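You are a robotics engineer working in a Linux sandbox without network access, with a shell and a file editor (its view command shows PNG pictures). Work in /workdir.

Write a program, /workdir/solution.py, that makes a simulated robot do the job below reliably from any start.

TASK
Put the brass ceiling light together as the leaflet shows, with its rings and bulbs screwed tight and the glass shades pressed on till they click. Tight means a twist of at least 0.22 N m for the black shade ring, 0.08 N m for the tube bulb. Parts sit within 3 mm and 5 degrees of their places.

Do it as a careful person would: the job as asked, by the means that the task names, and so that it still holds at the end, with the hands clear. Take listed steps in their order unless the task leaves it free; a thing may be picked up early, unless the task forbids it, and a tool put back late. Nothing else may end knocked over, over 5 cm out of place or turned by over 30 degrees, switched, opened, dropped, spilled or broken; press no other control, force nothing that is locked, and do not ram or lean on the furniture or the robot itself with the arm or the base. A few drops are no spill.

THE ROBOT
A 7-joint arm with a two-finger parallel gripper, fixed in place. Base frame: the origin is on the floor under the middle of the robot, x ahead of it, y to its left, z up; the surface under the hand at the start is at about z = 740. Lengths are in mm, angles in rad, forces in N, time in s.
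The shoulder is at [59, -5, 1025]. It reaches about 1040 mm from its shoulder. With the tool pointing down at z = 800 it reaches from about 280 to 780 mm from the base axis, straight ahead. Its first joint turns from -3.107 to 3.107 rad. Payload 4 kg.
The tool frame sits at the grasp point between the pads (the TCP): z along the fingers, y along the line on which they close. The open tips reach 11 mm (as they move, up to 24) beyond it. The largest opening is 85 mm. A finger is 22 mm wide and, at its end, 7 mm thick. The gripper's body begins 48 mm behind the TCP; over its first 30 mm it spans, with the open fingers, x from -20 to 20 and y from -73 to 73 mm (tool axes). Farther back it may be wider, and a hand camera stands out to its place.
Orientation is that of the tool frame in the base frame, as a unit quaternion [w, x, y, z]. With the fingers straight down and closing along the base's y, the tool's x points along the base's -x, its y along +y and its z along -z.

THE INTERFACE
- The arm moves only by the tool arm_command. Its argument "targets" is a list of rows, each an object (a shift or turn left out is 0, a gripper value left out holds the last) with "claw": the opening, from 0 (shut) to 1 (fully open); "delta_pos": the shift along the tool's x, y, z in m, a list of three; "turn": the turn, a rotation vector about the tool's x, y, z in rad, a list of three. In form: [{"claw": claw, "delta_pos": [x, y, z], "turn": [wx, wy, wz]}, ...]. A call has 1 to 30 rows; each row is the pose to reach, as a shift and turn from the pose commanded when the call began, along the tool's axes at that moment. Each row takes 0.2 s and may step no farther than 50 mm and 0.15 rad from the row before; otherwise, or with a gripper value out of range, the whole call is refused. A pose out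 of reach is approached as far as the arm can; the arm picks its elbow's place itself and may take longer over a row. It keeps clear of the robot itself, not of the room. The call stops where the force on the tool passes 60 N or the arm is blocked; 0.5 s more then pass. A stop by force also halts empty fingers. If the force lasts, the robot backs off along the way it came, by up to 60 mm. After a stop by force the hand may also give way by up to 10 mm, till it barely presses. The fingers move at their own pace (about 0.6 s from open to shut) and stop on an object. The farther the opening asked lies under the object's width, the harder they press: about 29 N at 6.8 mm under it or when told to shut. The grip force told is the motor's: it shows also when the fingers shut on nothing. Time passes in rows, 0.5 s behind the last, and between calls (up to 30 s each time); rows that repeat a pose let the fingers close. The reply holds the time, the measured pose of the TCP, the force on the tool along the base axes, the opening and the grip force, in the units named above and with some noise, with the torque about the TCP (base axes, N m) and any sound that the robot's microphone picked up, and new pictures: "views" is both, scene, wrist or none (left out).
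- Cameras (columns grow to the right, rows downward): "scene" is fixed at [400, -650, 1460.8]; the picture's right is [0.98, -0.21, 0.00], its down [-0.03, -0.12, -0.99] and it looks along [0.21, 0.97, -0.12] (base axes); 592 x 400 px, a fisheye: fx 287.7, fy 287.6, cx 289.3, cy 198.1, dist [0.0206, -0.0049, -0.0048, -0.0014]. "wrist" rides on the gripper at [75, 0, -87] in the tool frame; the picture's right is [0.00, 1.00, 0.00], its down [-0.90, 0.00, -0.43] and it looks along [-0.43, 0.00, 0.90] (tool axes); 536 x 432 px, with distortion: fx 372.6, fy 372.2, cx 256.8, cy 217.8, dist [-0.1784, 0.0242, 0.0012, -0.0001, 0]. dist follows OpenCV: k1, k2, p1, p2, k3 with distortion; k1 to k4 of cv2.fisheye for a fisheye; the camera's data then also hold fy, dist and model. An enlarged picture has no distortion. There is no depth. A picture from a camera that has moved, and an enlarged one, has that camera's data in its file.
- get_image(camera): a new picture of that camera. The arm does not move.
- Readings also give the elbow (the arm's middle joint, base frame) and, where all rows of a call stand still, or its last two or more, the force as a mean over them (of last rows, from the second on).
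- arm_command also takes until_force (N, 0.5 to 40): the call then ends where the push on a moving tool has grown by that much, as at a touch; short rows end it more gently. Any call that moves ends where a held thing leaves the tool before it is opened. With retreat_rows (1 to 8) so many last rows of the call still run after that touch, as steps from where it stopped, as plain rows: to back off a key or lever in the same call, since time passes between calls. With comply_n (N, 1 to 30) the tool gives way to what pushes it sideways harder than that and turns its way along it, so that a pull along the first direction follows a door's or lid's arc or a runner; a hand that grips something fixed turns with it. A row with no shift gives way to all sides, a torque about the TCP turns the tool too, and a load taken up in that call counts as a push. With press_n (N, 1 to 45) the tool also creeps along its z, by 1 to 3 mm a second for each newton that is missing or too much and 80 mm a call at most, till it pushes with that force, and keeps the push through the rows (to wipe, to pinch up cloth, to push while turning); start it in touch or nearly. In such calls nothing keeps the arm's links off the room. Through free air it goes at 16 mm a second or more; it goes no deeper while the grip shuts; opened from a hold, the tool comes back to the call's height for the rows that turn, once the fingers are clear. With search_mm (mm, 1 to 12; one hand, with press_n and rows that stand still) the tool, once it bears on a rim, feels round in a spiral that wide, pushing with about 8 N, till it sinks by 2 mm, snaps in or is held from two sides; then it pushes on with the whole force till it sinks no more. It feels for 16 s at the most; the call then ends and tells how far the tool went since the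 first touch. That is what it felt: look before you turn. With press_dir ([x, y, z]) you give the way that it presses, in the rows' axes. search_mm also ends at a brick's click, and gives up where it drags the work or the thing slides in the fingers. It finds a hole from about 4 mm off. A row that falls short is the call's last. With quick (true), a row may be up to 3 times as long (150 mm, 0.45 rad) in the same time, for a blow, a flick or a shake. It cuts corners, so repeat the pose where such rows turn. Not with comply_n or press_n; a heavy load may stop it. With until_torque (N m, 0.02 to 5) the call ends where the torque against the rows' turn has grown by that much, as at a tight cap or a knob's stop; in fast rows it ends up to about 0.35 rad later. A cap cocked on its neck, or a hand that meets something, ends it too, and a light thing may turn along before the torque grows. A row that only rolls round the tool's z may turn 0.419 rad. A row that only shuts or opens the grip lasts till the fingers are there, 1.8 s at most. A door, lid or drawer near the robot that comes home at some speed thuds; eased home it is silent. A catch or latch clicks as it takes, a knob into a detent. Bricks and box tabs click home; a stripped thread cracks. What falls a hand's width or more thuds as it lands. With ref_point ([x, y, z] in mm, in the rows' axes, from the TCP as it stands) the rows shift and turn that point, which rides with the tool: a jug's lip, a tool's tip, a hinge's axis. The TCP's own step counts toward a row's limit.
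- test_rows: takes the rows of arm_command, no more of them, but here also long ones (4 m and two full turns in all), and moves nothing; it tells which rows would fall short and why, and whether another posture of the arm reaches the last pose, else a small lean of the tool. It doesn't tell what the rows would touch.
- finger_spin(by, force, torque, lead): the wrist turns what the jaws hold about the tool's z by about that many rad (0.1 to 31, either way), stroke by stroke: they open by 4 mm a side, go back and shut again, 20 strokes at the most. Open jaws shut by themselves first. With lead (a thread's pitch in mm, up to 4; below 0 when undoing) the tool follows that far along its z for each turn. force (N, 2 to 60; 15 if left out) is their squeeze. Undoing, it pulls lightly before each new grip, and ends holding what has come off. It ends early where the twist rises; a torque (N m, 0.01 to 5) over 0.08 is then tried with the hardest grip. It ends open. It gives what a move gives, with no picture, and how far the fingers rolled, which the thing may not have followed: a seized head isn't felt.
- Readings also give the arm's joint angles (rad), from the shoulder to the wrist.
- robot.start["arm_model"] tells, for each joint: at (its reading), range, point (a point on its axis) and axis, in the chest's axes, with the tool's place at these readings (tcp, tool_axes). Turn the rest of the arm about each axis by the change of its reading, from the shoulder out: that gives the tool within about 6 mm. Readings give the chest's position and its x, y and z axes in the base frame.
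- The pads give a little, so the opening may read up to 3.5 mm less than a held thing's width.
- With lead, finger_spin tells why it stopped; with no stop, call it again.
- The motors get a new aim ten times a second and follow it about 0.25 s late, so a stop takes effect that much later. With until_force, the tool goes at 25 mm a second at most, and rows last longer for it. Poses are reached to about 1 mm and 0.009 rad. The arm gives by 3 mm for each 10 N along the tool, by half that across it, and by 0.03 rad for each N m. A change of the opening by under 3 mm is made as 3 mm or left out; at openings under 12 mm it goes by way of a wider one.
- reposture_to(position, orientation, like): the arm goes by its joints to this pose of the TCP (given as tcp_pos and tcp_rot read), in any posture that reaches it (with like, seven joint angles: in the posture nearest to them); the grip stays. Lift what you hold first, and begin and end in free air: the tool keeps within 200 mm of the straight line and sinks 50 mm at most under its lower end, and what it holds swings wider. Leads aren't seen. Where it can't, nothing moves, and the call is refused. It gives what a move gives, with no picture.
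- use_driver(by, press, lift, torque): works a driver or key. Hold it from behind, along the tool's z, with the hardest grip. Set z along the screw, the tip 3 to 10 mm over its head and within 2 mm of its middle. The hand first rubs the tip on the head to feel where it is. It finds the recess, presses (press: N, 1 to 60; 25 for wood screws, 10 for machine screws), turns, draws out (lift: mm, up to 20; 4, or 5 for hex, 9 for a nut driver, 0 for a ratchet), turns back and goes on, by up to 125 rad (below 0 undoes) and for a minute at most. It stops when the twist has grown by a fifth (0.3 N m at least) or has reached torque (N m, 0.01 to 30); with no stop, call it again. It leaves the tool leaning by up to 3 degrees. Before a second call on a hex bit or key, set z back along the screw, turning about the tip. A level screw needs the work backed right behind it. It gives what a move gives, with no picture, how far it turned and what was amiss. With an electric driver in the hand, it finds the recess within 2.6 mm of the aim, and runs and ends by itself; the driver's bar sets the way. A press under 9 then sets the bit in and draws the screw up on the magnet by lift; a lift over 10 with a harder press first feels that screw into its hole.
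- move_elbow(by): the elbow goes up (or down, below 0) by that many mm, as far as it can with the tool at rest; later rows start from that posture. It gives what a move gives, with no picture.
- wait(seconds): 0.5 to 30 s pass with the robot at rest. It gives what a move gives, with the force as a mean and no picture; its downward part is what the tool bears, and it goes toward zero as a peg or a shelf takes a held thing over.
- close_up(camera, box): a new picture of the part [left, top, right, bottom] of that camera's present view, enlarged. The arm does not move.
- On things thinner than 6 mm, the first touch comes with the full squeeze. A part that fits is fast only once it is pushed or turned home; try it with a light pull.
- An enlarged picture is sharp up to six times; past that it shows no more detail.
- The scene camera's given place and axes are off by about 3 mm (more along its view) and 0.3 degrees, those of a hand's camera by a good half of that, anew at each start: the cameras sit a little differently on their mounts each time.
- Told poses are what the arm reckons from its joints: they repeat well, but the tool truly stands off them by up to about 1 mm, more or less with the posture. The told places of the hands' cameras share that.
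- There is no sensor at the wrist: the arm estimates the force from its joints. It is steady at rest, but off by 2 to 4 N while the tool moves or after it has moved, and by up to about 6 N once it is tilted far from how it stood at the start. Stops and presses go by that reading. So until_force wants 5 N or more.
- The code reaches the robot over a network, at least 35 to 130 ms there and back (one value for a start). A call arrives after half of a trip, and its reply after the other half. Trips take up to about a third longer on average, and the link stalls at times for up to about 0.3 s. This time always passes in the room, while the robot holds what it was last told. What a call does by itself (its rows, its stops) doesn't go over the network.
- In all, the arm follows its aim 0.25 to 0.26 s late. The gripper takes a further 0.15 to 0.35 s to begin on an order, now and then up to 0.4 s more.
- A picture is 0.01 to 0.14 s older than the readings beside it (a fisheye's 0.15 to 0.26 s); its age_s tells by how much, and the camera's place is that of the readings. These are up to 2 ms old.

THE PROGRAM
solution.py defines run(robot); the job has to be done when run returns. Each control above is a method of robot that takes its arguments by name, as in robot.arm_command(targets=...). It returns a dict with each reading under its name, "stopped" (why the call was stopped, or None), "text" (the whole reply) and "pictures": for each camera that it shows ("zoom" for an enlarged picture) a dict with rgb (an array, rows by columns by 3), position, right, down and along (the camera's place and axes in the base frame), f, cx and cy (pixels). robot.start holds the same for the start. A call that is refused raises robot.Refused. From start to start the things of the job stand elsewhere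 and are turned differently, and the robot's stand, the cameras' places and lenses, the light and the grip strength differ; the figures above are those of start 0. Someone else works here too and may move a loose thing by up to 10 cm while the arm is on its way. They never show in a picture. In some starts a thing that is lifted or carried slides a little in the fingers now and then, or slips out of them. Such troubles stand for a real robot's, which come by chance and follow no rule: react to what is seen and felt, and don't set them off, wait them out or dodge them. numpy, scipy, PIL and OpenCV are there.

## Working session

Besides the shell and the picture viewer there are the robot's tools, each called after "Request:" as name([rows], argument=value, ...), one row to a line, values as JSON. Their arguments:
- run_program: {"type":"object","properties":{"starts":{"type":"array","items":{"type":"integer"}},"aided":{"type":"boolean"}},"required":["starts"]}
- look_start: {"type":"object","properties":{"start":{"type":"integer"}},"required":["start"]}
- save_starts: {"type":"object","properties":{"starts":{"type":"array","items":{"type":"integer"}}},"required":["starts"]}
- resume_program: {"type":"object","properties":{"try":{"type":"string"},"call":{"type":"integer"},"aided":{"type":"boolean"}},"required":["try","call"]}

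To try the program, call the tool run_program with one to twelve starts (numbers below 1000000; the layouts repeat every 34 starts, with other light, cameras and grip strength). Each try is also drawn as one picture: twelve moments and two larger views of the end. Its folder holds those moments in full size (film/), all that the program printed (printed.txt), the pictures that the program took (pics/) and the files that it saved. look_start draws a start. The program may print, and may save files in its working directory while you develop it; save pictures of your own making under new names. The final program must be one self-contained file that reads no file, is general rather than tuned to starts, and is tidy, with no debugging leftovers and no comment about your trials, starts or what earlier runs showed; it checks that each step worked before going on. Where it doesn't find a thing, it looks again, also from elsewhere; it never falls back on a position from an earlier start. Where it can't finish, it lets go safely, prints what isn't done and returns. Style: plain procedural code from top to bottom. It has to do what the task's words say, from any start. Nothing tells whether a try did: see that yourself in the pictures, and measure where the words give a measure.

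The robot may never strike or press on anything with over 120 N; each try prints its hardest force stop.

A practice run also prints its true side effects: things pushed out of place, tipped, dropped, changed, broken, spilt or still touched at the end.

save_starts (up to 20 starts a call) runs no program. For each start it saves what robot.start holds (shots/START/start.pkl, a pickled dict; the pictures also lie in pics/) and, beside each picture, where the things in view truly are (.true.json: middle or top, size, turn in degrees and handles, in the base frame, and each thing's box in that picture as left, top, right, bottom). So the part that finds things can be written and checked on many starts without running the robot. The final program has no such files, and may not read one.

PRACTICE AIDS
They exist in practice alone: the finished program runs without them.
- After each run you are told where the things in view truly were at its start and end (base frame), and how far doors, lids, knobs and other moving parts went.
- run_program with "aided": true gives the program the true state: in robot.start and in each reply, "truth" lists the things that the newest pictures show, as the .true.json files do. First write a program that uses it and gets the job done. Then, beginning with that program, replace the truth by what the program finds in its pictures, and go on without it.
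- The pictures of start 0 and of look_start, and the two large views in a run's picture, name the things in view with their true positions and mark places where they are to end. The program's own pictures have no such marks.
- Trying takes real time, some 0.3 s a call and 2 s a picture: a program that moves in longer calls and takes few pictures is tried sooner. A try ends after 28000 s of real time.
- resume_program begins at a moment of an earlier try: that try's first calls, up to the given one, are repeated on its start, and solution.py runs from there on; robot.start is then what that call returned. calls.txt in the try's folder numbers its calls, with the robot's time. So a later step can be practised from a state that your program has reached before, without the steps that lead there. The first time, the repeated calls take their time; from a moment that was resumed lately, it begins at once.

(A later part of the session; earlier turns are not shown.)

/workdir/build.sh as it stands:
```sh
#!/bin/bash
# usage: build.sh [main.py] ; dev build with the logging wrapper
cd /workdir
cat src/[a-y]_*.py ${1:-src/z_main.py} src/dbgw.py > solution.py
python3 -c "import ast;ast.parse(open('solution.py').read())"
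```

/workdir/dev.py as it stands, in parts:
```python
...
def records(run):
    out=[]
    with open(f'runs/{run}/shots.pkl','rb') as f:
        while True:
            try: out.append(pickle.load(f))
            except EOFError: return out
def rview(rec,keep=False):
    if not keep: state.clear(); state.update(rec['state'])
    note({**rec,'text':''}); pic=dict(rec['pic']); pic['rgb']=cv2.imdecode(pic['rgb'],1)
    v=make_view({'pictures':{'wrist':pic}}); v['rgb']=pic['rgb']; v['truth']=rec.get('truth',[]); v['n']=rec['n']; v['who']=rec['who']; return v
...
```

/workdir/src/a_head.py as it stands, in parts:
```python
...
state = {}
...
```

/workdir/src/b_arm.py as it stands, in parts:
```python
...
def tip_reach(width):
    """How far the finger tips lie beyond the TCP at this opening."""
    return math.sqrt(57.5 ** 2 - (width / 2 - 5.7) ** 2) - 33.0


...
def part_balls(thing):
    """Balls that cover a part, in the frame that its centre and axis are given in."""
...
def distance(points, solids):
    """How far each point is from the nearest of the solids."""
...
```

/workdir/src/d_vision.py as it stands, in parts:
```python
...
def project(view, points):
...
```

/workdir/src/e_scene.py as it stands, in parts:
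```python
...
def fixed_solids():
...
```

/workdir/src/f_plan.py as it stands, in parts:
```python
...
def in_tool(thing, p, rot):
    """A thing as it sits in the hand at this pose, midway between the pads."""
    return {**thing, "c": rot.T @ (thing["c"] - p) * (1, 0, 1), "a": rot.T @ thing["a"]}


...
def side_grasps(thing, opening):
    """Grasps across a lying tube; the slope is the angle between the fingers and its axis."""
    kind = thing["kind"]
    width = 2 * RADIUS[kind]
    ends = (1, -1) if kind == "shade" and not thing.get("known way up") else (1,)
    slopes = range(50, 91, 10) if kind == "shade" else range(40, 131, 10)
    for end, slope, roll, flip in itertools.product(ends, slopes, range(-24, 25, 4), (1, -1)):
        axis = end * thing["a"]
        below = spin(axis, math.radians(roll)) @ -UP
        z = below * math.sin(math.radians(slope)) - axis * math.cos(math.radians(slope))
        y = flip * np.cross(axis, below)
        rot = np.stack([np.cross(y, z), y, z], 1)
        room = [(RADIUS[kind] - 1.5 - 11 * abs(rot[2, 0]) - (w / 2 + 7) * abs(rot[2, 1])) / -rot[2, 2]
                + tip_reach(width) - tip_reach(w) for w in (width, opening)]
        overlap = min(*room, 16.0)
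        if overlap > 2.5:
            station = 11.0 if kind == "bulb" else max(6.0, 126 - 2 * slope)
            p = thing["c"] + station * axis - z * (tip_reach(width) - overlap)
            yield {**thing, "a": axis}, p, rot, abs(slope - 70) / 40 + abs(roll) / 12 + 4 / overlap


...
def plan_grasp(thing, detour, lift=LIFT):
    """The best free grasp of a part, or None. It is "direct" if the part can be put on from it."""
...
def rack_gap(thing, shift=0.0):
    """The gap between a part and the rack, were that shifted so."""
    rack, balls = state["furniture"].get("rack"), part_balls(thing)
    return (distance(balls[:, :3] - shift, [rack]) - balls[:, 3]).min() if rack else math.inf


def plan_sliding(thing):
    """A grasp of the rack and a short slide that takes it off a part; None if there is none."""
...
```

```bash
cd /workdir && cat src/g_handle.py src/z_main.py src/dbgw.py
```

```text
# ---------------------------------------------------------------- handling the parts

def let_go(robot, width):
    """Open the fingers from a thing this wide and draw them back."""
    state["held"] = None
    set_jaws(robot, width + 18)
    move(robot, state["p"] - 60 * state["rot"][:, 2])


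def go_before(robot, plan):
    """Go to where a grasp's approach begins, with the fingers opened for it."""
    set_jaws(robot, plan["opening"])
    return go(robot, plan["p"] - APPROACH * plan["rot"][:, 2], plan["rot"], plan["q"])


def grip(robot, plan, width):
    """Approach and shut the fingers. True if they hold something of this width; else back off."""
    if not go_before(robot, plan):
        return False
    before = state["p"]
    touched = move(robot, plan["p"], plan["rot"], step=5, until_force=8)["stopped"]
    if np.linalg.norm(state["p"] - plan["p"]) < 4:
        if touched:
            move(robot, state["p"] + 1.5 * UP)
        set_jaws(robot, 0)
        if abs(state["width"] - width) < 3.5:
            return True
        set_jaws(robot, plan["opening"])
    move(robot, before)
    return False


def lift(robot, plan):
    """Grip a part and raise it. True if it is in the hand; one that holds fast is left there."""
    width = GRIP_WIDTH[plan["part"]["kind"]]
    if not grip(robot, plan, width):
        return False
    state["held"] = in_tool(plan["part"], state["p"], state["rot"])
    place = state["p"]
    if move(robot, place + plan["lift"] * UP, step=5, until_force=12)["stopped"] and state["held"]:
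        move(robot, place, step=3, until_force=12)
        let_go(robot, width)
    return bool(state["held"])


def pick(robot, plan, detour):
    """Take a part off the table after a near look at it. Returns the plan it used, or None."""
    thing = plan["thing"]
    if not go_before(robot, plan):
        return None
    view = look(robot)
    if not remeasure(view, thing):
        return None
    fit_rack(view, 4)
    for other in state["loose"]:
        if 0 < np.linalg.norm(other["c"] - thing["c"]) < 130:
            remeasure(view, other)
    plan = plan_grasp(thing, detour)
    if not plan or not lift(robot, plan):
        return None
    state["loose"] = [other for other in state["loose"] if other is not thing]
    return plan


def lay_down(robot):
    """Put the held part on a spot that is seen to be bare, turned so that it is easy to take up."""
    for _ in range(4):
        view = state["held"] and inspect(robot, free_spots()[0][0], 430)
        held = state["held"]
        if not held:
            return
        known = [part_solid(thing) for thing in state["loose"]]
        state["loose"] += [thing for thing in merge_parts(spot_parts(view) if view else [])
                           if distance(thing["c"], known) > 0]
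        upright = held["kind"] in ("gallery", "ring") or (held["kind"] == "shade" and held["a"][2] < -0.8)
        down = -held["a"] if upright else np.cross(held["a"], (0, 1, 0)) * np.sign(held["a"][0])
        spots, worth = free_spots()
        rots = np.tile(holding_level(down), (len(spots), 1, 1))
        centres = np.repeat(spots, 36, 0)
        centres[:, 2] += LENGTH[held["kind"]] / 2 if upright else RADIUS[held["kind"]]
        places = centres - rots @ held["c"]
        balls = np.vstack([hand_balls(GRIP_WIDTH[held["kind"]] + 18), part_balls(held)])
        cost = 2 * (rots @ held["a"] * unit(centres * (1, 1, 0))).sum(-1) - np.repeat(worth, 36) / 10
        best = choose([places + LIFT * UP, places + 30 * UP, places], rots, balls, obstacles(), cost)
        place, centre = (places[best[0]], centres[best[0]]) if best else (None, spots[0])
        if best and go(robot, place + LIFT * UP, rots[best[0]], best[1]) and state["held"]:
            move(robot, place - 10 * UP, step=4, until_force=7)
            if state["held"] and -8 < state["p"][2] - place[2] < 10:
                axis = UP if upright else heading(bearing(held_now()["a"]))
                state["loose"].append({**held, "c": centre, "a": axis, "score": 4.0, "laid": True})
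                let_go(robot, GRIP_WIDTH[held["kind"]])
                return
            move(robot, place + LIFT * UP, step=16)
        state["shunned"].append(solid(centre, np.eye(3), (60, 60)))


def slide_rack(robot, thing):
    """Slide the bulb rack a little way off a part that lies too close to it. True if it did."""
    plan = plan_sliding(thing)
    if not plan or not grip(robot, plan, 2 * RACK_HALF[1]):
        return False
    before = state["p"]
    move(robot, before + plan["shift"], step=3, until_force=10)
    shift = (state["p"] - before) * (1, 1, 0)
    state["furniture"]["rack"]["c"] += shift
    state["rack shift"] += shift
    let_go(robot, 2 * RACK_HALF[1] - 4)
    return True


def take_part(robot, kind):
    """Work towards holding a part of this kind: take it, or clear the way for it."""
    parts = sorted([thing for thing in state["loose"] if thing["kind"] == kind],
                   key=lambda thing: -thing["score"])[:len(free_sockets(kind))]
    detour = DETOUR * (2 if any(thing.get("laid") for thing in parts) else 1)
    plans = list(filter(None, [plan_grasp(thing, detour) for thing in parts]))
    if all(plan["price"] > TIGHT_PRICE for plan in plans):
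        if any(rack_gap(thing) < 18 and thing["c"][2] < state["table"] + 32 and slide_rack(robot, thing)
               for thing in parts):
            return
    if parts and not plans:
        detour = 0.0
        near = [thing for thing in state["loose"] if thing["kind"] != kind
                and distance(part_balls(thing)[:, :3], list(map(part_solid, parts))).min() < 55]
        plans = list(filter(None, [plan_grasp(thing, detour) for thing in near]))
    plan = plans and pick(robot, min(plans, key=lambda plan: plan["price"]), detour)
    if not plan:
        state["stale"] = True
    elif not plan["direct"]:
        lay_down(robot)


def put_on(robot):
    """Lower the held part onto a free socket and let go. Returns the socket's index, or None."""
    held = state["held"]
    kind, plan = held["kind"], plan_placing(held, obstacles())
    if not plan or not go(robot, plan["p"], plan["rot"], plan["q"]) or not state["held"]:
        return None
    index, rot = plan["index"], plan["rot"]
    rest = plan["p"] - (PASS[kind] - REST[kind]) * UP
    state["clicked"], hanging = False, state["force"][2]
    for along, across in PROBES:
        aim = rest + along * np.cross(rot[:, 1], UP) + across * rot[:, 1]
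        move(robot, np.r_[aim[:2], state["p"][2]], rot)
        move(robot, aim - 12 * UP, rot, step=3, until_force=7)
        if not state["held"]:
            break
        underside = REST[kind] + state["p"][2] - rest[2]
        LOG('underside', kind, round(underside, 1), (along, across))
        entered = REST[kind] - 7 < underside < ENTERED[kind]
        if not entered:
            move(robot, state["p"] + 4 * UP, rot)
        if state["held"] and (entered or state["force"][2] < hanging - 5.5):    # or caught by the thread
            state["stacks"][index][kind] = REST[kind]
            let_go(robot, GRIP_WIDTH[kind])
            return index
        if underside < REST[kind]:
            break
    move(robot, np.r_[state["p"][:2], plan["p"][2]], rot, step=5, until_force=12)
    return None


def reach_around(robot, index, kind, height, turn):
    """Bring the open fingers down around a part on its socket, till the TCP is at this height.

    Returns the way back as a place and a turn, or None if they didn't get there.
    """
    target = socket(index)["c"] + (height - SOCKET_TOP) * UP
    turns = np.arange(12) * math.pi / 6
    level = rot_z(outward(target) + turns) @ DOWN_TOOL
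    high, low = leaned(level, target, [0, 5, 7, 9]), leaned(level, target, [0, 0, 1.5, 3])
    tops = target - 65 * high[..., 2]
    opening = min(2 * RADIUS[kind] + 24, FULL_OPEN)
    cost = np.add.outer([0, 0.5, 1.5, 3], np.abs(np.sin(turns - turn))).ravel()
    best = choose([tops, 0 * tops + target], [high, low], hand_balls(opening), obstacles(), cost)
    if not best:
        return None
    top, tilt = tops[best[0]], high[best[0]] @ low[best[0]].T
    set_jaws(robot, opening)
    if not go(robot, top, high[best[0]], best[1]):
        return None
    move(robot, target, low[best[0]], step=5, until_force=8)
    if state["p"][2] > target[2] + 5:
        move(robot, top, high[best[0]])
        return None
    return top, tilt


def screw(robot, index, kind, attempt):
    """Turn a ring or a bulb till it is tight. True if the twist rose to what was asked."""
    underside = state["stacks"][index][kind]
    height = underside + (tip_reach(GRIP_WIDTH[kind]) + 1.5 if kind == "ring" else 60)
    way_back = reach_around(robot, index, kind, height, attempt * math.pi / 2)
    if not way_back:
        return False
    for _ in range(4):
        stopped = note(robot.finger_spin(by=31, **THREAD[kind]))["stopped"]
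        if stopped or state["width"] < GRIP_WIDTH[kind] - 5:
            break
    set_jaws(robot, 2 * RADIUS[kind] + 24)
    move(robot, way_back[0], way_back[1] @ state["rot"], step=15)
    state["stacks"][index][kind] = SEAT[kind]
    return "torque asked for" in (stopped or "")


def press(robot, index, kind, attempt):
    """Grip a part from above and push it home: a shade till it clicks. True if it was pushed."""
    underside = state["stacks"][index][kind]
    height = underside + (LENGTH[kind] - 22 if kind == "shade" else tip_reach(GRIP_WIDTH[kind]) + 1.5)
    way_back = reach_around(robot, index, kind, height, attempt * math.pi / 2)
    if not way_back:
        return False
    set_jaws(robot, 0)
    gripped = abs(state["width"] - GRIP_WIDTH[kind]) < 3.5
    if gripped:
        for force in (15, 25, 35, 45, 45) if kind == "shade" else (10, 10):
            note(robot.arm_command(targets=[{}] * 8, press_n=force))
            if state["clicked"]:
                break
        note(robot.arm_command(targets=[{}] * 8, press_n=2))
    set_jaws(robot, FULL_OPEN)
    move(robot, way_back[0], way_back[1] @ state["rot"], step=15)
    state["stacks"][index][kind] = SEAT[kind]
    return gripped


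def measure_seat(robot, index, kind):
    """How high a part's underside is on its socket, from a slanting look; None if it isn't there."""
    parts = state["stacks"][index]
    for slant in (0.6, 0.4, 0.75):
        view = inspect(robot, on_socket(index, kind, parts[kind])["c"], 230 + LENGTH[kind], slant=slant)
        believed = parts.pop(kind)
        if view and (fit_bar(view, 4) or spot_bar(view, state["bar"]["c"])):
            part = on_socket(index, kind, believed + 4)
            [seen], strength = fit_edges(view, [part], [(UP, None, 16)], stack(index))
            LOG('seat', kind, round(believed + 4 + seen["c"][2] - part["c"][2], 1), round(float(strength), 2), round(float(colour_match(view, seen)), 2))
            if strength > 0.4 and (kind == "gallery" or colour_match(view, seen) > 0.25):
                parts[kind] = believed + 4 + seen["c"][2] - part["c"][2]
                return parts[kind]
        parts[kind] = believed
    del parts[kind]
    return None


def take_off(robot, index):
    """Lift a shade that won't click off its socket: it is the wrong way up. True if it came off."""
    del state["stacks"][index]["shade"]
    thing = {**on_socket(index, "shade", SEAT["shade"]), "a": -UP, "known way up": True}
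    state["loose"].append(thing)
    plan = plan_grasp(thing, DETOUR, PASS["shade"] - SEAT["shade"])
    lifted = plan and lift(robot, plan)
    state["loose"].pop()
    if not lifted:
        state["stacks"][index]["shade"] = SEAT["shade"]
    elif not plan["direct"]:
        lay_down(robot)
    return lifted


def fasten(robot, index, kind):
    """Drive a part that was put on home, and check it. False if it stays on but loose."""
    for attempt in range(4):
        driven = (kind == "gallery" and not attempt
                  or (screw if kind in THREAD else press)(robot, index, kind, attempt))
        underside = measure_seat(robot, index, kind)
        if underside is None:
            state["stale"] = True
            return True
        check_bar(robot)
        if driven and underside < SEAT[kind] + 3.5:
            state["stacks"][index][kind] = SEAT[kind]
            if kind != "shade" or state["clicked"] or take_off(robot, index):
                return True
    return False


# ---------------------------------------------------------------- the job

def mount_three(robot, kind):
    """Mount all three parts of a kind. Returns what went wrong, or None."""
    setbacks = 0
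    for _ in range(30):
        if not free_sockets(kind):
            return None
        if state["stale"]:
            setbacks += 1
            if setbacks > 7 or not survey(robot, wide=setbacks % 3 == 0):
                break
        if not state["held"]:
            take_part(robot, kind)
        if state["held"] and state["held"]["kind"] == kind:
            index = put_on(robot)
            if index is None:
                state["stale"] = True
                lay_down(robot)
            elif not fasten(robot, index, kind):
                return f"a {kind} is on its socket but not fast"
        elif state["held"]:
            break
    return f"no further {kind} could be found, taken or put on" if free_sockets(kind) else None


def assemble(robot):
    """Do the leaflet's steps in their order. Returns what went wrong, or None."""
    move(robot, state["p"] + max(state["table"] + 360 - state["p"][2], 0) * UP)
    if not survey(robot):
        return "the light bar was not found"
    calibrate(robot)
    for kind in ORDER:
        trouble = mount_three(robot, kind)
        if trouble:
            return trouble
    return None


def run(robot):
    state.clear()
    state.update(table=740.0, camera=np.zeros(6), wood=None, bar=None, furniture={}, overview=[],
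                 loose=[], stacks=[{}, {}, {}], held=None, stale=False, clicked=False, shunned=[])
    state["rack shift"] = np.zeros(3)
    note(robot.start)
    read_arm_model(robot.start)
    try:
        trouble = assemble(robot)
    except robot.Refused as refusal:
        trouble = f"the robot refused a move ({refusal})"
    if state["held"]:
        lay_down(robot)
    if trouble:
        missing = [f"{len(free_sockets(kind))} x {kind}" for kind in ORDER if free_sockets(kind)]
        print(f"Not done: {trouble}. Still to mount: {', '.join(missing) or 'nothing'}.")
    else:
        print("The ceiling light is put together.")


# ======== dev wrapper
import pickle as _pk, time as _time
_log = open('log.txt', 'w')
def LOG(*a):
    print(*a, file=_log, flush=True)
np.set_printoptions(precision=2, suppress=True, linewidth=200)
_SKIP = ('t','tcp_pos','tcp_rot','contact_force','moment','grip_width','grasp_force','joint angles','elbow','chest position','chest axes',"joints allow a turn about the tool's z of", 'stopped')
class _Robot:
    def __init__(self, robot):
        self.r = robot; self.start = robot.start; self.Refused = robot.Refused; self.n = 0; self.shots = []
    def __getattr__(self, name):
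        import sys
        def call(**kw):
            who = '/'.join(f.f_code.co_name for f in [sys._getframe(k) for k in range(1, 5)][::-1] if f.f_code.co_name not in ('<genexpr>', 'follow', 'reposture', 'run', '_run'))
            try:
                r = getattr(self.r, name)(**kw)
            except self.r.Refused as e:
                self.n += 1
                LOG(f'{self.n:4d} {who} REFUSED {name} {str(e)[:150]}'); raise
            self.n += 1
            if 't' not in r or 'tcp_pos' not in r:
                LOG(f'{self.n:4d} {who} {name} {r["text"][:200]!r}'); return r
            ex = [l[:160] for l in r['text'].split('\n') if l.split(':')[0] not in _SKIP and not l.startswith(('picture', 'wrist', 'truth'))]
            opts = {k: v for k, v in kw.items() if k not in ('targets', 'position', 'orientation', 'like', 'press_dir')}
            LOG(f"{self.n:4d} {who} t={r['t']:.0f} p={r['tcp_pos']} F={r['contact_force']} w={r['grip_width']} {opts or ''} {'STOP ' + r['stopped'][:90] if r['stopped'] else ''} {ex or ''}")
            if 'wrist' in r.get('pictures', {}):
                pic = dict(r['pictures']['wrist']); pic['rgb'] = cv2.imencode('.png', pic['rgb'])[1]
                rec = {k: v for k, v in r.items() if k not in ('pictures', 'text')}
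                rec.update(pic=pic, n=self.n, who=who, state={k: (v if k != 'overview' else len(v)) for k, v in state.items()})
                with open('shots.pkl', 'ab') as f: _pk.dump(rec, f)
            return r
        return call
_run = run
def run(robot):
    t0 = _time.process_time()
    _run(_Robot(robot))
    LOG('cpu', _time.process_time() - t0)
```

```bash
cd /workdir && cat tmp/mock.py; cat lg.sh; cat dev.py
```

```text
import pickle,sys,runpy,os,math,time,numpy as np,cv2
from scipy.spatial.transform import Rotation
os.chdir('/workdir'); sys.path.insert(0,'tmp')
from lay import things as truth
NAMES={'brass shade gallery':'gallery','black shade ring':'ring','tube bulb':'bulb','green glass shade':'shade','brass light bar':'bar','bulb rack':'rack','ceiling light leaflet':'leaflet'}
class Refused(Exception): pass
class Mock:
    Refused=Refused
    def __init__(s,n,G,faults=0):
        s.G=G; s.rng=np.random.default_rng(n); s.faults=faults
        s.start=pickle.load(open(f'/workdir/shots/{n}/start.pkl','rb')); s.pic0=s.start['pictures']['wrist']
        w,x,y,z=s.start['tcp_rot']; s.R=Rotation.from_quat([x,y,z,w]).as_matrix(); s.p=np.array(s.start['tcp_pos']); s.q=np.array(s.start['joint angles']); s.w=85.; s.t=0
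        s.cam=s.R.T@(s.pic0['position']-s.p); s.ax=s.R.T@np.stack([s.pic0[k] for k in('right','down','along')],1)
        s.parts=[]; s.held=None; s.rack=s.leaf=None; H=G['heading']; UP=G['UP']
        os.chdir('/workdir')
        for t in truth(n):
            k=NAMES.get(t['name']); c=np.array(t['centre'],float); y=math.radians(t['yaw'])
            if k=='bar': s.bar=(np.r_[c[:2],740],y)
            elif k=='rack': s.rack=(np.r_[c[:2],740],y+math.pi/2)
            elif k=='leaflet': s.leaf=(np.r_[c[:2],740],y+math.pi/2)
            elif k: 
                ly=t['tilt']>45; c[2]=740+(G['RADIUS'][k] if ly else G['LENGTH'][k]/2)
                s.parts.append({'kind':k,'c':c,'a':H(y+(math.pi/2+math.pi*s.rng.integers(2) if k=='shade' else 0)) if ly else UP})
        if s.leaf is None: a=round(G['bearing'](s.bar[0])/.785)*.785*(n%34 in(4,7,28,31)); s.leaf=(s.bar[0]+330*H(a),a)
        s.sock=[s.bar[0]+k*115*H(s.bar[1])+78*UP for k in(-1,0,1)]
    def render(s):
        G=s.G; H=G['heading']; UP=G['UP']; v={k:s.pic0[k] for k in('f','fy','cx','cy','dist')}; v['position']=s.p+s.R@s.cam; v['axes']=s.R@s.ax
        im=np.zeros((432,536,3),np.uint8); im[:]=(165,138,100); items=[]
        def poly(P,col,al=1):
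            P=np.array(P); P=np.concatenate([np.linspace(a,b,8) for a,b in zip(P,np.roll(P,1,0))]) if len(P)<9 else P
            if ((P-v['position'])@v['axes'][:,2]).min()<10: return
            h=cv2.convexHull((G['project'](v,P)*16).astype(np.int32))
            if al==1: cv2.fillConvexPoly(im,h,col,cv2.LINE_AA,4)
            else: o=im.copy(); cv2.fillConvexPoly(o,h,col,cv2.LINE_AA,4); im[:]=o*al+im*(1-al)
        def circ(c,a,r): return c+r*H(np.arange(0,6.28,.2))@G['turn_onto'](UP,a).T
        def cyl(c,a,lo,hi,r,col,top=None,al=1):
            poly(np.r_[circ(c+lo*a,a,r),circ(c+hi*a,a,r)],col,al)
            if top: poly(circ(c+(hi if (v['position']-c)@a>0 else lo)*a,a,r),top,al)
        def box(c,y,l,w,h,col):
            P=[c+i*l*H(y)+j*w*H(y+1.5708) for i,j in((1,1),(1,-1),(-1,-1),(-1,1))]
            poly(np.concatenate([np.linspace(a,b,9) for a,b in zip(P,np.roll(P,1,0))]+[np.array(P)+h*UP]),tuple(int(x*.8) for x in col)); poly(np.array(P)+h*UP,col)
        c,y=s.leaf; f=c-96*H(y)
        for k in range(6):
          for j in range(7): poly([f+(k+a)*(144*H(y)+265*UP)/6+(j+b-3.5)*60*H(y+1.5708) for a,b in((0,0),(1.02,0),(1.02,1.02),(0,1.02))],(150,143,128))
        box(*s.bar,165,40,26,(170,130,40))
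        if s.rack:
            box(*s.rack,90,28,27,(50,70,130))
            for k in(-1,0,1): poly(circ(s.rack[0]+60*k*H(s.rack[1])+27*UP,UP,9.25),(10,10,10))
        L=[{'kind':'socket','c':c,'a':UP} for c in s.sock]+s.parts
        for t in sorted(L,key=lambda t:{'gallery':0,'socket':1,'ring':2,'bulb':3,'shade':4}[t['kind']]+10*(t is s.held)):
            c,a,k=t['c'],t['a'],t['kind']
            if k=='socket': cyl(c,a,-23 if any(p.get('on') is not None and np.allclose(s.sock[p['on']],c) for p in s.parts) else -37,-2.5,14,(40,38,36)); poly(circ(c,a,12),(65,62,58)); poly(circ(c,a,9.25),(10,10,10))
            if k=='gallery': cyl(c,a,-7.5,.5,29,(130,95,25),(180,138,42)); cyl(c,a,.5,6,24,(120,90,25),(150,112,30)); poly(circ(c+7.5*a,a,22.5),(185,142,45)); poly(circ(c+7.5*a,a,14.5),(90,72,52))
            if k=='ring':
                cyl(c,a,-6.5,6.5,21,(35,33,30),(55,52,48)); poly(circ(c+6.5*a,a,16),(110,92,66) if 'on' not in t else (25,24,22))
                if 'on' in t and c[2]<806: poly(circ(s.sock[t['on']],a,12),(65,62,58)); poly(circ(s.sock[t['on']],a,9.25),(10,10,10))
            if k=='bulb':
                if 'on' not in t: cyl(c,a,-41,-30,6.8,(120,115,110)); cyl(c,a,-30,-23,8.2,(120,115,110))
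                poly(np.concatenate([circ(c+z*a,a,r) for z,r in((-23,8),(-14,12.5),(31,12.5),(36,11),(40,7.5),(42.5,2))]),(152,120,75))
            if k=='shade': cyl(c,a,-60,60,29,(70,120,85),(90,140,100),.75)
        im=np.clip(im+s.rng.normal(0,1.5,im.shape),0,255).astype(np.uint8)
        return {**s.pic0,'rgb':im,'position':v['position'],'right':v['axes'][:,0],'down':v['axes'][:,1],'along':v['axes'][:,2]}
    def reply(s,stopped=None,text='',views=None):
        x,y,z,w=Rotation.from_matrix(s.R).as_quat(); s.t+=2
        return {'t':s.t,'tcp_pos':np.round(s.p,1).tolist(),'tcp_rot':[w,x,y,z],'joint angles':s.q.tolist(),'grip_width':round(s.w,1),'contact_force':[0,0,0],'stopped':stopped,'text':text,'pictures':{'wrist':s.render()} if views else {}}
    rc=None
    def carry(s):
        if s.rc is not None: s.rack=(s.p+s.rc,s.rack[1])
        if s.held: s.held['c']=s.p+s.R@s.hc; s.held['a']=s.R@s.ha
    def floor(s):
        G=s.G; t=s.held; k=t['kind']
        if abs(t['a'][2])<.9: return 740+G['RADIUS'][k],None
        for i,c in enumerate(s.sock):
            d=np.linalg.norm((t['c']-np.sign(t['a'][2])*t['a']*G['LENGTH'][k]/2-c)[:2])
            if d<20: return (740+G['REST'][k]+G['LENGTH'][k]/2,i) if d<2.2 else (740+(78 if k!='shade' else 55)+G['LENGTH'][k]/2,None)
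        return 740+G['LENGTH'][k]/2,None
    def drop(s):
        G=s.G;t=s.held; s.held=None; s.w=3.; k=t['kind']; ly=k in('bulb','shade')
        for _ in range(99):
            c=np.r_[t['c'][:2]+s.rng.normal(0,50,2),740+(G['RADIUS'][k] if ly else G['LENGTH'][k]/2)]
            if G['distance'](c,G['obstacles']())>60: break
        t['c']=c; t['a']=G['heading'](s.rng.uniform(0,6.3)) if ly else G['UP']; print('  * dropped',k,c.round())
    def reposture_to(s,position,orientation,like):
        w,x,y,z=orientation; s.R=Rotation.from_quat([x,y,z,w]).as_matrix(); s.p=np.array(position); s.q=np.array(like); s.carry()
        if s.held and s.rng.random()<.04*s.faults: s.drop(); return s.reply('the held thing left the tool')
        if s.held and s.rng.random()<.06*s.faults: s.hc=s.hc+s.rng.normal(0,3,3)*(1,0,1); s.carry(); print('  * slid',s.held['kind'])
        return s.reply()
    def arm_command(s,targets,views=None,until_force=None,press_n=None):
        G=s.G; p0,R0=s.p,s.R; assert 1<=len(targets)<=30; text=''; stop=None
        for row in targets:
            s.p=p0+R0@np.array(row.get('delta_pos',[0,0,0]))*1000; s.R=R0@Rotation.from_rotvec(row.get('turn',[0,0,0])).as_matrix(); s.carry()
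            if 'claw' in row: s.claw(row['claw']*85)
            if s.held and until_force and s.p[2]<p0[2]-.5 and s.held['c'][2]<s.floor()[0]:
                s.p=s.p+(s.floor()[0]-s.held['c'][2])*G['UP']; s.carry(); stop='push'; break
        if press_n and press_n>20 and s.held and s.held['kind']=='shade' and s.held['a'][2]>0: s.held['fast']=True; s.p=s.p-1.5*G['UP']*(s.held['c'][2]>849.5); s.carry(); text='heard: snap'
        s.q=G['exact_posture'](s.p,s.R,s.q)
        if np.linalg.norm(G['forward'](s.q)[0]-s.p)>2.5: print('  ! unreachable',s.p.round(),np.linalg.norm(G['forward'](s.q)[0]-s.p).round(1))
        return s.reply(stop,text,views)
    def between(s):
        G=s.G; return min(s.parts,key=lambda t:G['distance'](s.p+s.R[:,2]*(G['tip_reach'](2*G['RADIUS'][t['kind']])-3),[G['part_solid'](t)])-.1*G['RADIUS'][t['kind']])
    def claw(s,w):
        G=s.G
        if s.held and w>s.w:
            z,i=s.floor(); t=s.held; s.held=None
            if not t.get('fast'): t['c'][2]=z
            if i is not None: t['on']=i; t['c'][:2]=s.sock[i][:2]; t['a']=G['UP']*np.sign(t['a'][2])
            else: t.pop('on',0)
        if w<1:
            t=s.between()
            if G['distance'](s.p+s.R[:,2]*(G['tip_reach'](2*G['RADIUS'][t['kind']])-3),[G['part_solid'](t)])<2:
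                s.held=t; s.hc=s.R.T@(t['c']-s.p)*(1,0,1); s.ha=s.R.T@t['a']; w=G['GRIP_WIDTH'][t['kind']]; s.carry()
            elif s.rack and G['distance'](s.p+s.R[:,2]*18,[G['solid'](s.rack[0],G['rot_z'](s.rack[1]),(90,28,27))])<0: s.rc=s.rack[0]-s.p; w=56; print('  rack gripped')
        else: s.rc=None
        s.w=w
    def finger_spin(s,**k):
        G=s.G; t=s.between(); t['fast']=True; t['c'][2]=740+G['SEAT'][t['kind']]+G['LENGTH'][t['kind']]/2; s.p=s.p-7*G['UP']; return s.reply('the twist at the wrist rose to the torque asked for')
if __name__=='__main__':
  faults=int(sys.argv[1])
  for n in map(int,sys.argv[2:]):
    os.makedirs(f'/workdir/tmp/m{n}',exist_ok=True); os.chdir(f'/workdir/tmp/m{n}')
    if os.path.exists('shots.pkl'): os.remove('shots.pkl')
    G={}; exec(compile(open('/workdir/solution.py').read(),'solution.py','exec'),G)
    m=Mock(n,G,faults); os.chdir(f'/workdir/tmp/m{n}'); t0=time.time(); G['run'](m)
    print(n,'on',sum('on' in t for t in m.parts),'fast',sum('fast' in t for t in m.parts),'calls',m.t//2,'surveys',open('log.txt').read().count('find_bar/inspect/look')//2,round(time.time()-t0),'s',flush=True)
#!/bin/bash
# usage: lg.sh run from to [all]
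f=runs/$1/log.txt
awk -v a=${2:-0} -v b=${3:-99999} '{n=$1+0; if(n>0) cur=n; if(cur>=a && cur<=b) print}' $f | { if [ -n "$4" ]; then cat; else grep -v -E "survey/|find_bar|inspect/go|calibrate/|go_before/set_jaws|put_on/move t=.*w=[0-9.]+ *$|screw|^ *[0-9]+ (go/)?travel t=.*w=[0-9.]+ *$|^ *[0-9]+  t=.*w=[0-9.]+ *$"; fi; } | sed -E "s/(assemble|mount_three|take_part|fasten)\///g; s/\{'views': 'wrist'\}//; s/\{'until_force': ([0-9]+)\}/uf\1/; s/array//g; s/'kind': //g; s/\['mean force[^]]*\]'\]//; s/STOP stopped in row ([0-9]+): the force on the tool changed.*/TOUCH r\1/; s/ +/ /g" | cut -c1-${W:-190}
import json,pickle,sys,glob,re,time
sys.path.insert(0,'tmp')
src=''.join(open(f).read() for f in sorted(glob.glob('src/[a-z]_*.py')))
LOG=lambda *a:None
exec(compile(src,'all_src','exec'))
np.set_printoptions(precision=2,suppress=True,linewidth=160)
def init(start):
    state['held']=None; note(start); read_arm_model(start); state.update(table=740.,camera=np.zeros(6),wood=None)
def shot(s):
    d=pickle.load(open(f'shots/{s}/start.pkl','rb')); init(d); v=make_view(d); v['rgb']=d['pictures']['wrist']['rgb']; return v
MR=np.array([[0,-.9029,-.4299],[1,0,0],[0,-.4299,.9029]])
def pic(path,width=85):
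    c=json.load(open(path+'.json'))
    for k in('position','right','down','along'): c[k]=np.array(c[k],float)
    c['rgb']=cv2.imread(path+'.png')[:,:,::-1].copy()
    A=np.stack([c['right'],c['down'],c['along']],1); state['rot']=Rotation.from_matrix(A@MR.T).as_matrix(); state['p']=c['position']-state['rot']@[75.8,0,-87]; state['width']=width
    v=make_view({'pictures':{'wrist':c}}); v['rgb']=c['rgb']; return v
def overlay(v,things,sc=1,covers=(),mask=None,dim=True):
    im=v['rgb'][:,:,::-1].copy()
    if dim: im[(v['open'] if mask is None else mask)<.5,2]+=40
    im=cv2.resize(im,None,fx=sc,fy=sc,interpolation=cv2.INTER_CUBIC)
    for t in things:
        P,_=visible_edges(v,t if isinstance(t,list) else [t],covers,mask)
        if len(P):
            for u,w in (project(v,P)+.5)*sc-.5: cv2.circle(im,(round(u),round(w)),0 if sc<2 else 1,(255,0,255),-1)
    return im
def tile(ims,cols,out='tmp/a.png'):
    ims=list(ims)
    while len(ims)%cols: ims.append(ims[0]*0)
    cv2.imwrite(out,np.vstack([np.hstack(ims[i:i+cols]) for i in range(0,len(ims),cols)]))
def records(run):
    out=[]
    with open(f'runs/{run}/shots.pkl','rb') as f:
        while True:
            try: out.append(pickle.load(f))
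            except EOFError: return out
def rview(rec,keep=False):
    if not keep: state.clear(); state.update(rec['state'])
    note({**rec,'text':''}); pic=dict(rec['pic']); pic['rgb']=cv2.imdecode(pic['rgb'],1)
    v=make_view({'pictures':{'wrist':pic}}); v['rgb']=pic['rgb']; v['truth']=rec.get('truth',[]); v['n']=rec['n']; v['who']=rec['who']; return v
NAMES={'brass shade gallery':'gallery','black shade ring':'ring','tube bulb':'bulb','green glass shade':'shade','brass light bar':'bar','bulb rack':'rack','ceiling light leaflet':'leaflet'}
def truths(views):
    T={}
    for v in views:
        for t in v['truth']: T[(t['name'],tuple(t['centre']))]={**t,'kind':NAMES.get(t['name'],t['name']),'c':np.array(t['centre'],float)}
    return list(T.values())
```

```bash
cd /workdir && cat tmp/p3.py; cat tmp/p6.py; cat tmp/lay.py; grep -v -E "survey/|find_bar|inspect/go|calibrate/" tmp/m7/log.txt | tail -40 | cut -c1-170
```

```text
exec(open('dev.py').read())
for run in ['021_start7','021_start9','021_start31']:
    R=records(run)
    r=R[-1]; v=rview(r)
    print(run)
    for b in state['loose']:
        for detour in (5,0):
            t0=time.time(); p=plan_grasp(b,detour)
            print('  ',b['kind'],b['c'],detour,p and (p['p'],p['rot'][:,2],p['opening'],round(p['price'],1),p['direct']),round(time.time()-t0,1))
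exec(open('dev.py').read())
from mock import Mock
G=globals()
def setup(n):
    m=Mock(n,G); state.clear(); state.update(table=740.0, camera=np.zeros(6), wood=None, bar={'c':m.bar[0],'yaw':m.bar[1]}, furniture={}, overview=[1],
                 loose=m.parts, stacks=[{}, {}, {}], held=None, stale=False, clicked=False)
    note({**m.start,'text':''}); read_arm_model(m.start)
    if m.rack: state['furniture']['rack']=solid(m.rack[0],rot_z(m.rack[1]),(90,28,27))
    c,y=m.leaf; axes=rot_z(y)@rot_y(.5); state['furniture']['leaflet']=solid(c-96*heading(y)+axes@(57,0,130),axes,(60,218,178))
    return m
if __name__=='__main__':
  for n in range(34):
    m=setup(n); out=''
    for kind in ORDER:
        for t in [t for t in state['loose'] if t['kind']==kind]:
            B=part_balls(t); gap={k:float((distance(B[:,:3],[s])-B[:,3]).min()) for k,s in [('bar',fixed_solids()[0])]+list(state['furniture'].items())}
            state['loose'],keep=[x for x in state['loose'] if x['kind']!=kind or x is t],state['loose']
            p=plan_grasp(t,DETOUR); state['loose']=keep
            if not p or p['price']>4.5: out+=f"\n    {kind} {t['c'][:2]} "+(f"price {p['price']:.1f} open {p['opening']} direct {p['direct']}" if p else 'NONE')+str({k:round(g) for k,g in gap.items() if g<25})
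        state['loose']=[t for t in state['loose'] if t['kind']!=kind]
        for s in state['stacks']: s[kind]=SEAT[kind]
    print(n,out)
import pickle, json, numpy as np, cv2
import os
def things(s0):
    T={}
    for s in range(s0%34,200,34):
      if os.path.exists(f'/workdir/shots/{s}'):
        for c in ('scene','wrist'):
          for t in json.load(open(f'/workdir/shots/{s}/pics/000_{c}.true.json'))['things']:
            if not any(k[0]==t['name'] and np.linalg.norm(np.subtract(k[1],t['centre']))<8 for k in T): T[(t['name'],tuple(t['centre']))]=t
    return list(T.values())
if __name__=='__main__':
    ims=[]
    for s in list(range(36)):
        d=pickle.load(open(f'shots/{s}/start.pkl','rb'))
        im=np.full((250,330,3),255,np.uint8)
        def P(x,y): return (int(165-y/4.6),int(235-x/4.6))
        for r in (280,780): cv2.circle(im,P(0,0),int(r/4.6),(200,200,200),1)
        line=f'{s} '
        for t in things(s):
            c=np.array(t['centre'][:2]);a=np.radians(t['yaw']);u=np.array([np.cos(a),np.sin(a)]);v=np.array([-u[1],u[0]])
            sz=t['size'];col={'brass light bar':(0,140,200),'bulb rack':(200,50,0),'brass shade gallery':(0,200,255),'black shade ring':(0,0,0),'tube bulb':(0,0,255),'green glass shade':(0,160,0)}.get(t['name'],(128,128,128))
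            L,W=(sz[2],sz[0]) if t['tilt']>45 else sz[:2]
            if t['name'] in('brass shade gallery','black shade ring'): cv2.circle(im,P(*c),int(L/9.2),col,-1)
            else: cv2.polylines(im,[np.array([P(*(c+i*u*L/2+j*v*W/2)) for i,j in((1,1),(1,-1),(-1,-1),(-1,1))])],True,col,1)
            if t['name'] in('brass light bar','bulb rack','ceiling light leaflet'): line+=f" {t['name'][-5:]}{[int(x) for x in t['centre']]} {t['yaw']:.0f}"
            elif t['name'] not in ('brass shade gallery','black shade ring','tube bulb','green glass shade'): line+=' OTHER '+t['name']
            elif (t['tilt'],t['centre'][2]) not in ((0,747),(0,746),(90,752),(90,753),(90,769)): line+=f" ODD {t['name']} {t['tilt']} {t['centre'][2]}"
        cv2.circle(im,P(*d['tcp_pos'][:2]),3,(255,0,255),-1)
        cv2.putText(im,str(s),(5,20),0,0.6,(0,0,0),1); ims.append(im)
        rs=[np.hypot(*t['centre'][:2]) for t in things(s) if 'leaflet' not in t['name']]
        print(line,len(rs),'r',int(min(rs)),int(max(rs)),np.round(d['tcp_rot'],2))
    cv2.imwrite('tmp/lay.png',np.vstack([np.hstack(ims[i:i+6]) for i in range(0,36,6)]))
 396 go/travel t=792 p=[545.4, -119.7, 1101.3] F=[0, 0, 0] w=85.0   ['']
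 398 go/travel t=796 p=[737.5, -36.1, 1101.3] F=[0, 0, 0] w=85.0   ['']
 400 go/travel t=800 p=[662.7, 325.7, 1101.3] F=[0, 0, 0] w=85.0   ['']
 402 go/travel t=804 p=[421.3, 606.6, 1101.3] F=[0, 0, 0] w=85.0   ['']
 405 go/travel t=810 p=[545.2, 270.0, 1179.8] F=[0, 0, 0] w=85.0   ['']
 407 go/travel t=814 p=[491.9, 242.9, 1130.0] F=[0, 0, 0] w=85.0   ['']
 409 travel t=818 p=[504.4, -22.8, 1123.2] F=[0, 0, 0] w=85.0   ['']
 410 travel t=820 p=[380.2, -226.1, 1110.0] F=[0, 0, 0] w=85.0   ['']
 412 go/travel t=824 p=[438.0, -61.2, 1110.0] F=[0, 0, 0] w=85.0   ['']
 414 go/travel t=828 p=[427.6, 113.3, 1110.0] F=[0, 0, 0] w=85.0   ['']
 416 go/travel t=832 p=[350.3, 270.1, 1110.0] F=[0, 0, 0] w=85.0   ['']
 418 go/travel t=836 p=[218.0, 385.0, 1110.0] F=[0, 0, 0] w=85.0   ['']
 420 go/travel t=840 p=[51.0, 439.5, 1110.0] F=[0, 0, 0] w=85.0   ['']
 422 go/travel t=844 p=[69.1, 554.5, 1101.3] F=[0, 0, 0] w=85.0   ['']
 424 go/travel t=848 p=[246.3, 501.5, 1101.3] F=[0, 0, 0] w=85.0   ['']
 426 go/travel t=852 p=[395.8, 394.2, 1101.3] F=[0, 0, 0] w=85.0   ['']
 428 go/travel t=856 p=[501.9, 244.9, 1101.3] F=[0, 0, 0] w=85.0   ['']
 430 go/travel t=860 p=[554.0, 69.7, 1101.3] F=[0, 0, 0] w=85.0   ['']
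 432 go/travel t=864 p=[546.9, -112.6, 1101.3] F=[0, 0, 0] w=85.0   ['']
 434 go/travel t=868 p=[481.3, -283.3, 1101.3] F=[0, 0, 0] w=85.0   ['']
 436 go/travel t=872 p=[635.2, -376.6, 1101.3] F=[0, 0, 0] w=85.0   ['']
 438 go/travel t=876 p=[731.3, -101.8, 1101.3] F=[0, 0, 0] w=85.0   ['']
 440 go/travel t=880 p=[713.9, 188.6, 1101.3] F=[0, 0, 0] w=85.0   ['']
 442 go/travel t=884 p=[585.6, 450.0, 1101.3] F=[0, 0, 0] w=85.0   ['']
 444 go/travel t=888 p=[365.5, 641.8, 1101.3] F=[0, 0, 0] w=85.0   ['']
 446 go/travel t=892 p=[84.9, 672.1, 1081.7] F=[0, 0, 0] w=85.0   ['']
 449 travel t=898 p=[363.4, 494.6, 1132.0] F=[0, 0, 0] w=85.0   ['']
 450 travel t=900 p=[478.8, 232.9, 1171.1] F=[0, 0, 0] w=85.0   ['']
 452 go/travel t=904 p=[492.0, 242.8, 1130.0] F=[0, 0, 0] w=85.0   ['']
 454 go/travel t=908 p=[441.7, -21.9, 1110.0] F=[0, 0, 0] w=85.0   ['']
 456 go/travel t=912 p=[396.8, 195.4, 1110.0] F=[0, 0, 0] w=85.0   ['']
 458 go/travel t=916 p=[251.7, 363.8, 1110.0] F=[0, 0, 0] w=85.0   ['']
 460 go/travel t=920 p=[239.8, 504.7, 1101.3] F=[0, 0, 0] w=85.0   ['']
 462 go/travel t=924 p=[435.2, 350.1, 1101.3] F=[0, 0, 0] w=85.0   ['']
 464 go/travel t=928 p=[543.7, 127.3, 1101.3] F=[0, 0, 0] w=85.0   ['']
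 466 go/travel t=932 p=[545.4, -120.0, 1101.3] F=[0, 0, 0] w=85.0   ['']
 468 go/travel t=936 p=[737.5, -36.5, 1101.3] F=[0, 0, 0] w=85.0   ['']
 470 go/travel t=940 p=[662.9, 325.3, 1101.3] F=[0, 0, 0] w=85.0   ['']
 472 go/travel t=944 p=[421.7, 606.4, 1101.3] F=[0, 0, 0] w=85.0   ['']
cpu 289.479996535
```

```bash
cd /workdir && cat > tmp/p7.py <<'EOF'
exec(open('dev.py').read())
import pickle
R=records('021_start7'); r=R[-1]; v=rview(r)
print('bar',state['bar'], 'rack',state['furniture']['rack'])
for t in state['loose']: print(t['kind'],t['c'],t['a'],round(rack_gap(t),1), round(float((distance(part_balls(t)[:,:3],fixed_solids()[:1])-part_balls(t)[:,3]).min()),1))
ims=[]
for r in R:
    if 'survey' in r['who']:
        v=rview(r); px=project(v,np.array([362,376,752.]))
        if abs(px[0]-260)<150 and abs(px[1]-180)<120: ims.append((r['n'],v['rgb'],px))
print([i[0] for i in ims])
n,im,px=ims[0]; u,w=int(px[0]),int(px[1])
a=cv2.resize(im[max(w-110,0):w+110,max(u-130,0):u+130,::-1],None,fx=3,fy=3,interpolation=cv2.INTER_CUBIC); cv2.imwrite('tmp/a.png',a)
EOF
python3 tmp/p7.py
```

```text
bar {'c': array([501.63, 252.13, 741.32]), 'yaw': 2.3561944901923444} rack {'c': array([348.52, 442.71, 741.32]), 'axes': array([[ 0.7 , -0.71,  0.  ],
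       [ 0.71,  0.7 ,  0.  ],
       [ 0.  ,  0.  ,  1.  ]]), 'half': array([90., 28., 27.])}
bulb [360.69 375.93 753.82] [-0.93 -0.37  0.  ] 1.9 -3.5
shade [531.93 -13.74 770.32] [-0.99  0.14  0.  ] 380.0 99.4
shade [760.96  97.97 770.32] [0.7  0.72 0.  ] 478.1 98.9
[6, 10, 12, 14, 16, 273, 275, 279, 281, 283, 285, 298, 300, 304, 306, 308, 310, 323, 325, 334, 336, 342, 344, 346, 368, 370, 374, 376, 378, 380, 393, 395, 399, 401, 403, 405, 418, 420, 429, 431, 437, 439, 441, 463, 465, 469, 471, 473, 475]
```

View /workdir/tmp/a.png

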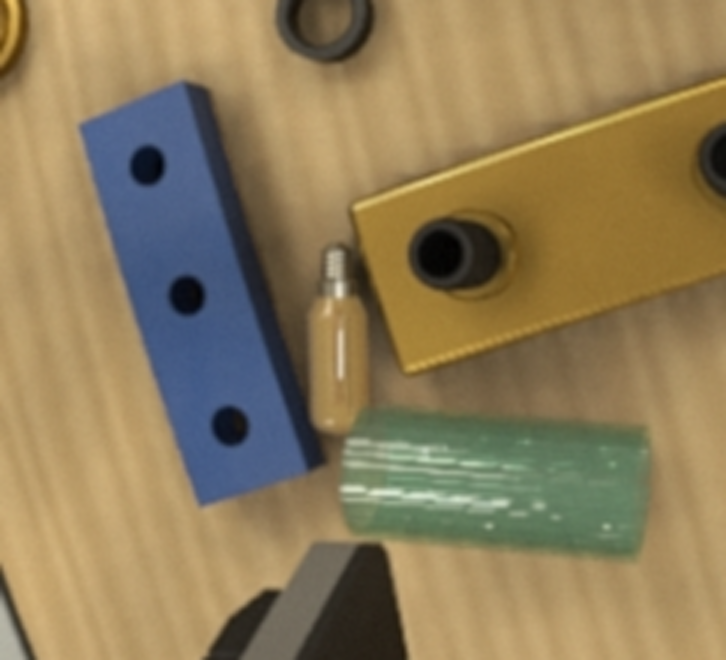

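```bash
cd /workdir && python3 - <<'EOF'
import re
s=open('src/f_plan.py').read()
old='''        if overlap > 2.5:
            station = 11.0 if kind == "bulb" else max(6.0, 126 - 2 * slope)
            p = thing["c"] + station * axis - z * (tip_reach(width) - overlap)
            yield {**thing, "a": axis}, p, rot, abs(slope - 70) / 40 + abs(roll) / 12 + 4 / overlap
'''
new='''        stations = {11.0: 0.0, 24.0: 0.8, -2.0: 1.2} if kind == "bulb" else {max(6.0, 126 - 2 * slope): 0.0}
        for station, extra in stations.items() if overlap > 2.5 else []:
            p = thing["c"] + station * axis - z * (tip_reach(width) - overlap)
            yield {**thing, "a": axis}, p, rot, extra + abs(slope - 70) / 40 + abs(roll) / 12 + 4 / overlap
'''
assert old in s
open('src/f_plan.py','w').write(s.replace(old,new))
EOF
cat > tmp/p8.py <<'EOF'
exec(open('dev.py').read())
R=records('021_start7'); r=R[-1]; v=rview(r)
state['rack shift']=np.zeros(3)
first=[r for r in R if len(r['state']['loose'])>=11][0]
for t in first['state']['loose']: print(t['kind'],t['c'],t['a'])
b=[t for t in state['loose'] if t['kind']=='bulb'][0]
sh=[t for t in first['state']['loose'] if t['kind']=='shade' and np.linalg.norm(t['c']-b['c'])<130]
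def show(p): return p and (p['p'],p['rot'][:,2],p['opening'],round(p['price'],1),p['direct'],in_tool(p['part'],p['p'],p['rot'])['c'])
for withshade in (1,0):
    import copy
    keep=copy.deepcopy(state['furniture']); state['rack shift']=np.zeros(3); L=state['loose']; state['loose']=L+(sh if withshade else [])
    t0=time.time(); print('shade',withshade,show(plan_grasp(b,5)),time.time()-t0)
    for k in range(2):
        pl=plan_sliding(b); print('slide',pl and pl['shift'])
        if pl:
            state['furniture']['rack']['c']+=pl['shift']; state['rack shift']+=pl['shift']; print(rack_gap(b),show(plan_grasp(b,5)))
    state['furniture']=keep; state['loose']=L
EOF
python3 tmp/p8.py
```

```text
gallery [674.34  -3.42 748.  ] [0. 0. 1.]
gallery [405.52 617.02 748.  ] [0. 0. 1.]
gallery [184.66 333.36 748.  ] [0. 0. 1.]
ring [673.26 233.54 747.  ] [0. 0. 1.]
ring [528.5  74.7 747. ] [0. 0. 1.]
ring [484.   448.34 747.  ] [0. 0. 1.]
shade [470.25 -18.15 769.  ] [-0.96  0.28  0.  ]
shade [342.55 279.41 769.  ] [-0.4   0.92  0.  ]
bulb [422.86 151.77 752.5 ] [ 0.21 -0.98  0.  ]
shade [759.36  96.55 769.  ] [0.7  0.72 0.  ]
bulb [580.5 341.  752.5] [-0.22  0.97  0.  ]
bulb [361.15 373.16 752.5 ] [-0.92 -0.39  0.  ]
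shade 1 None 1.6993963718414307
slide [-16.97  16.97   0.  ]
25.91987026032929 (array([344.31, 378.31, 771.26]), array([ 0.24, -0.13, -0.96]), 37.0, np.float64(10.2), np.True_, array([-10.83,  -0.  ,  20.99]))
slide None
shade 0 None 1.5788869857788086
slide [-16.97  16.97   0.  ]
25.91987026032929 (array([329.03, 364.49, 770.48]), array([ 0.49,  0.13, -0.86]), 37.0, np.float64(7.1), np.True_, array([20.78,  0.  , 31.29]))
slide None
```

```bash
cd /workdir && ./build.sh && timeout 280 python3 tmp/mock.py 0 7
```

```text
  rack gripped
The ceiling light is put together.
7 on 12 fast 9 calls 478 surveys 2 108 s
```

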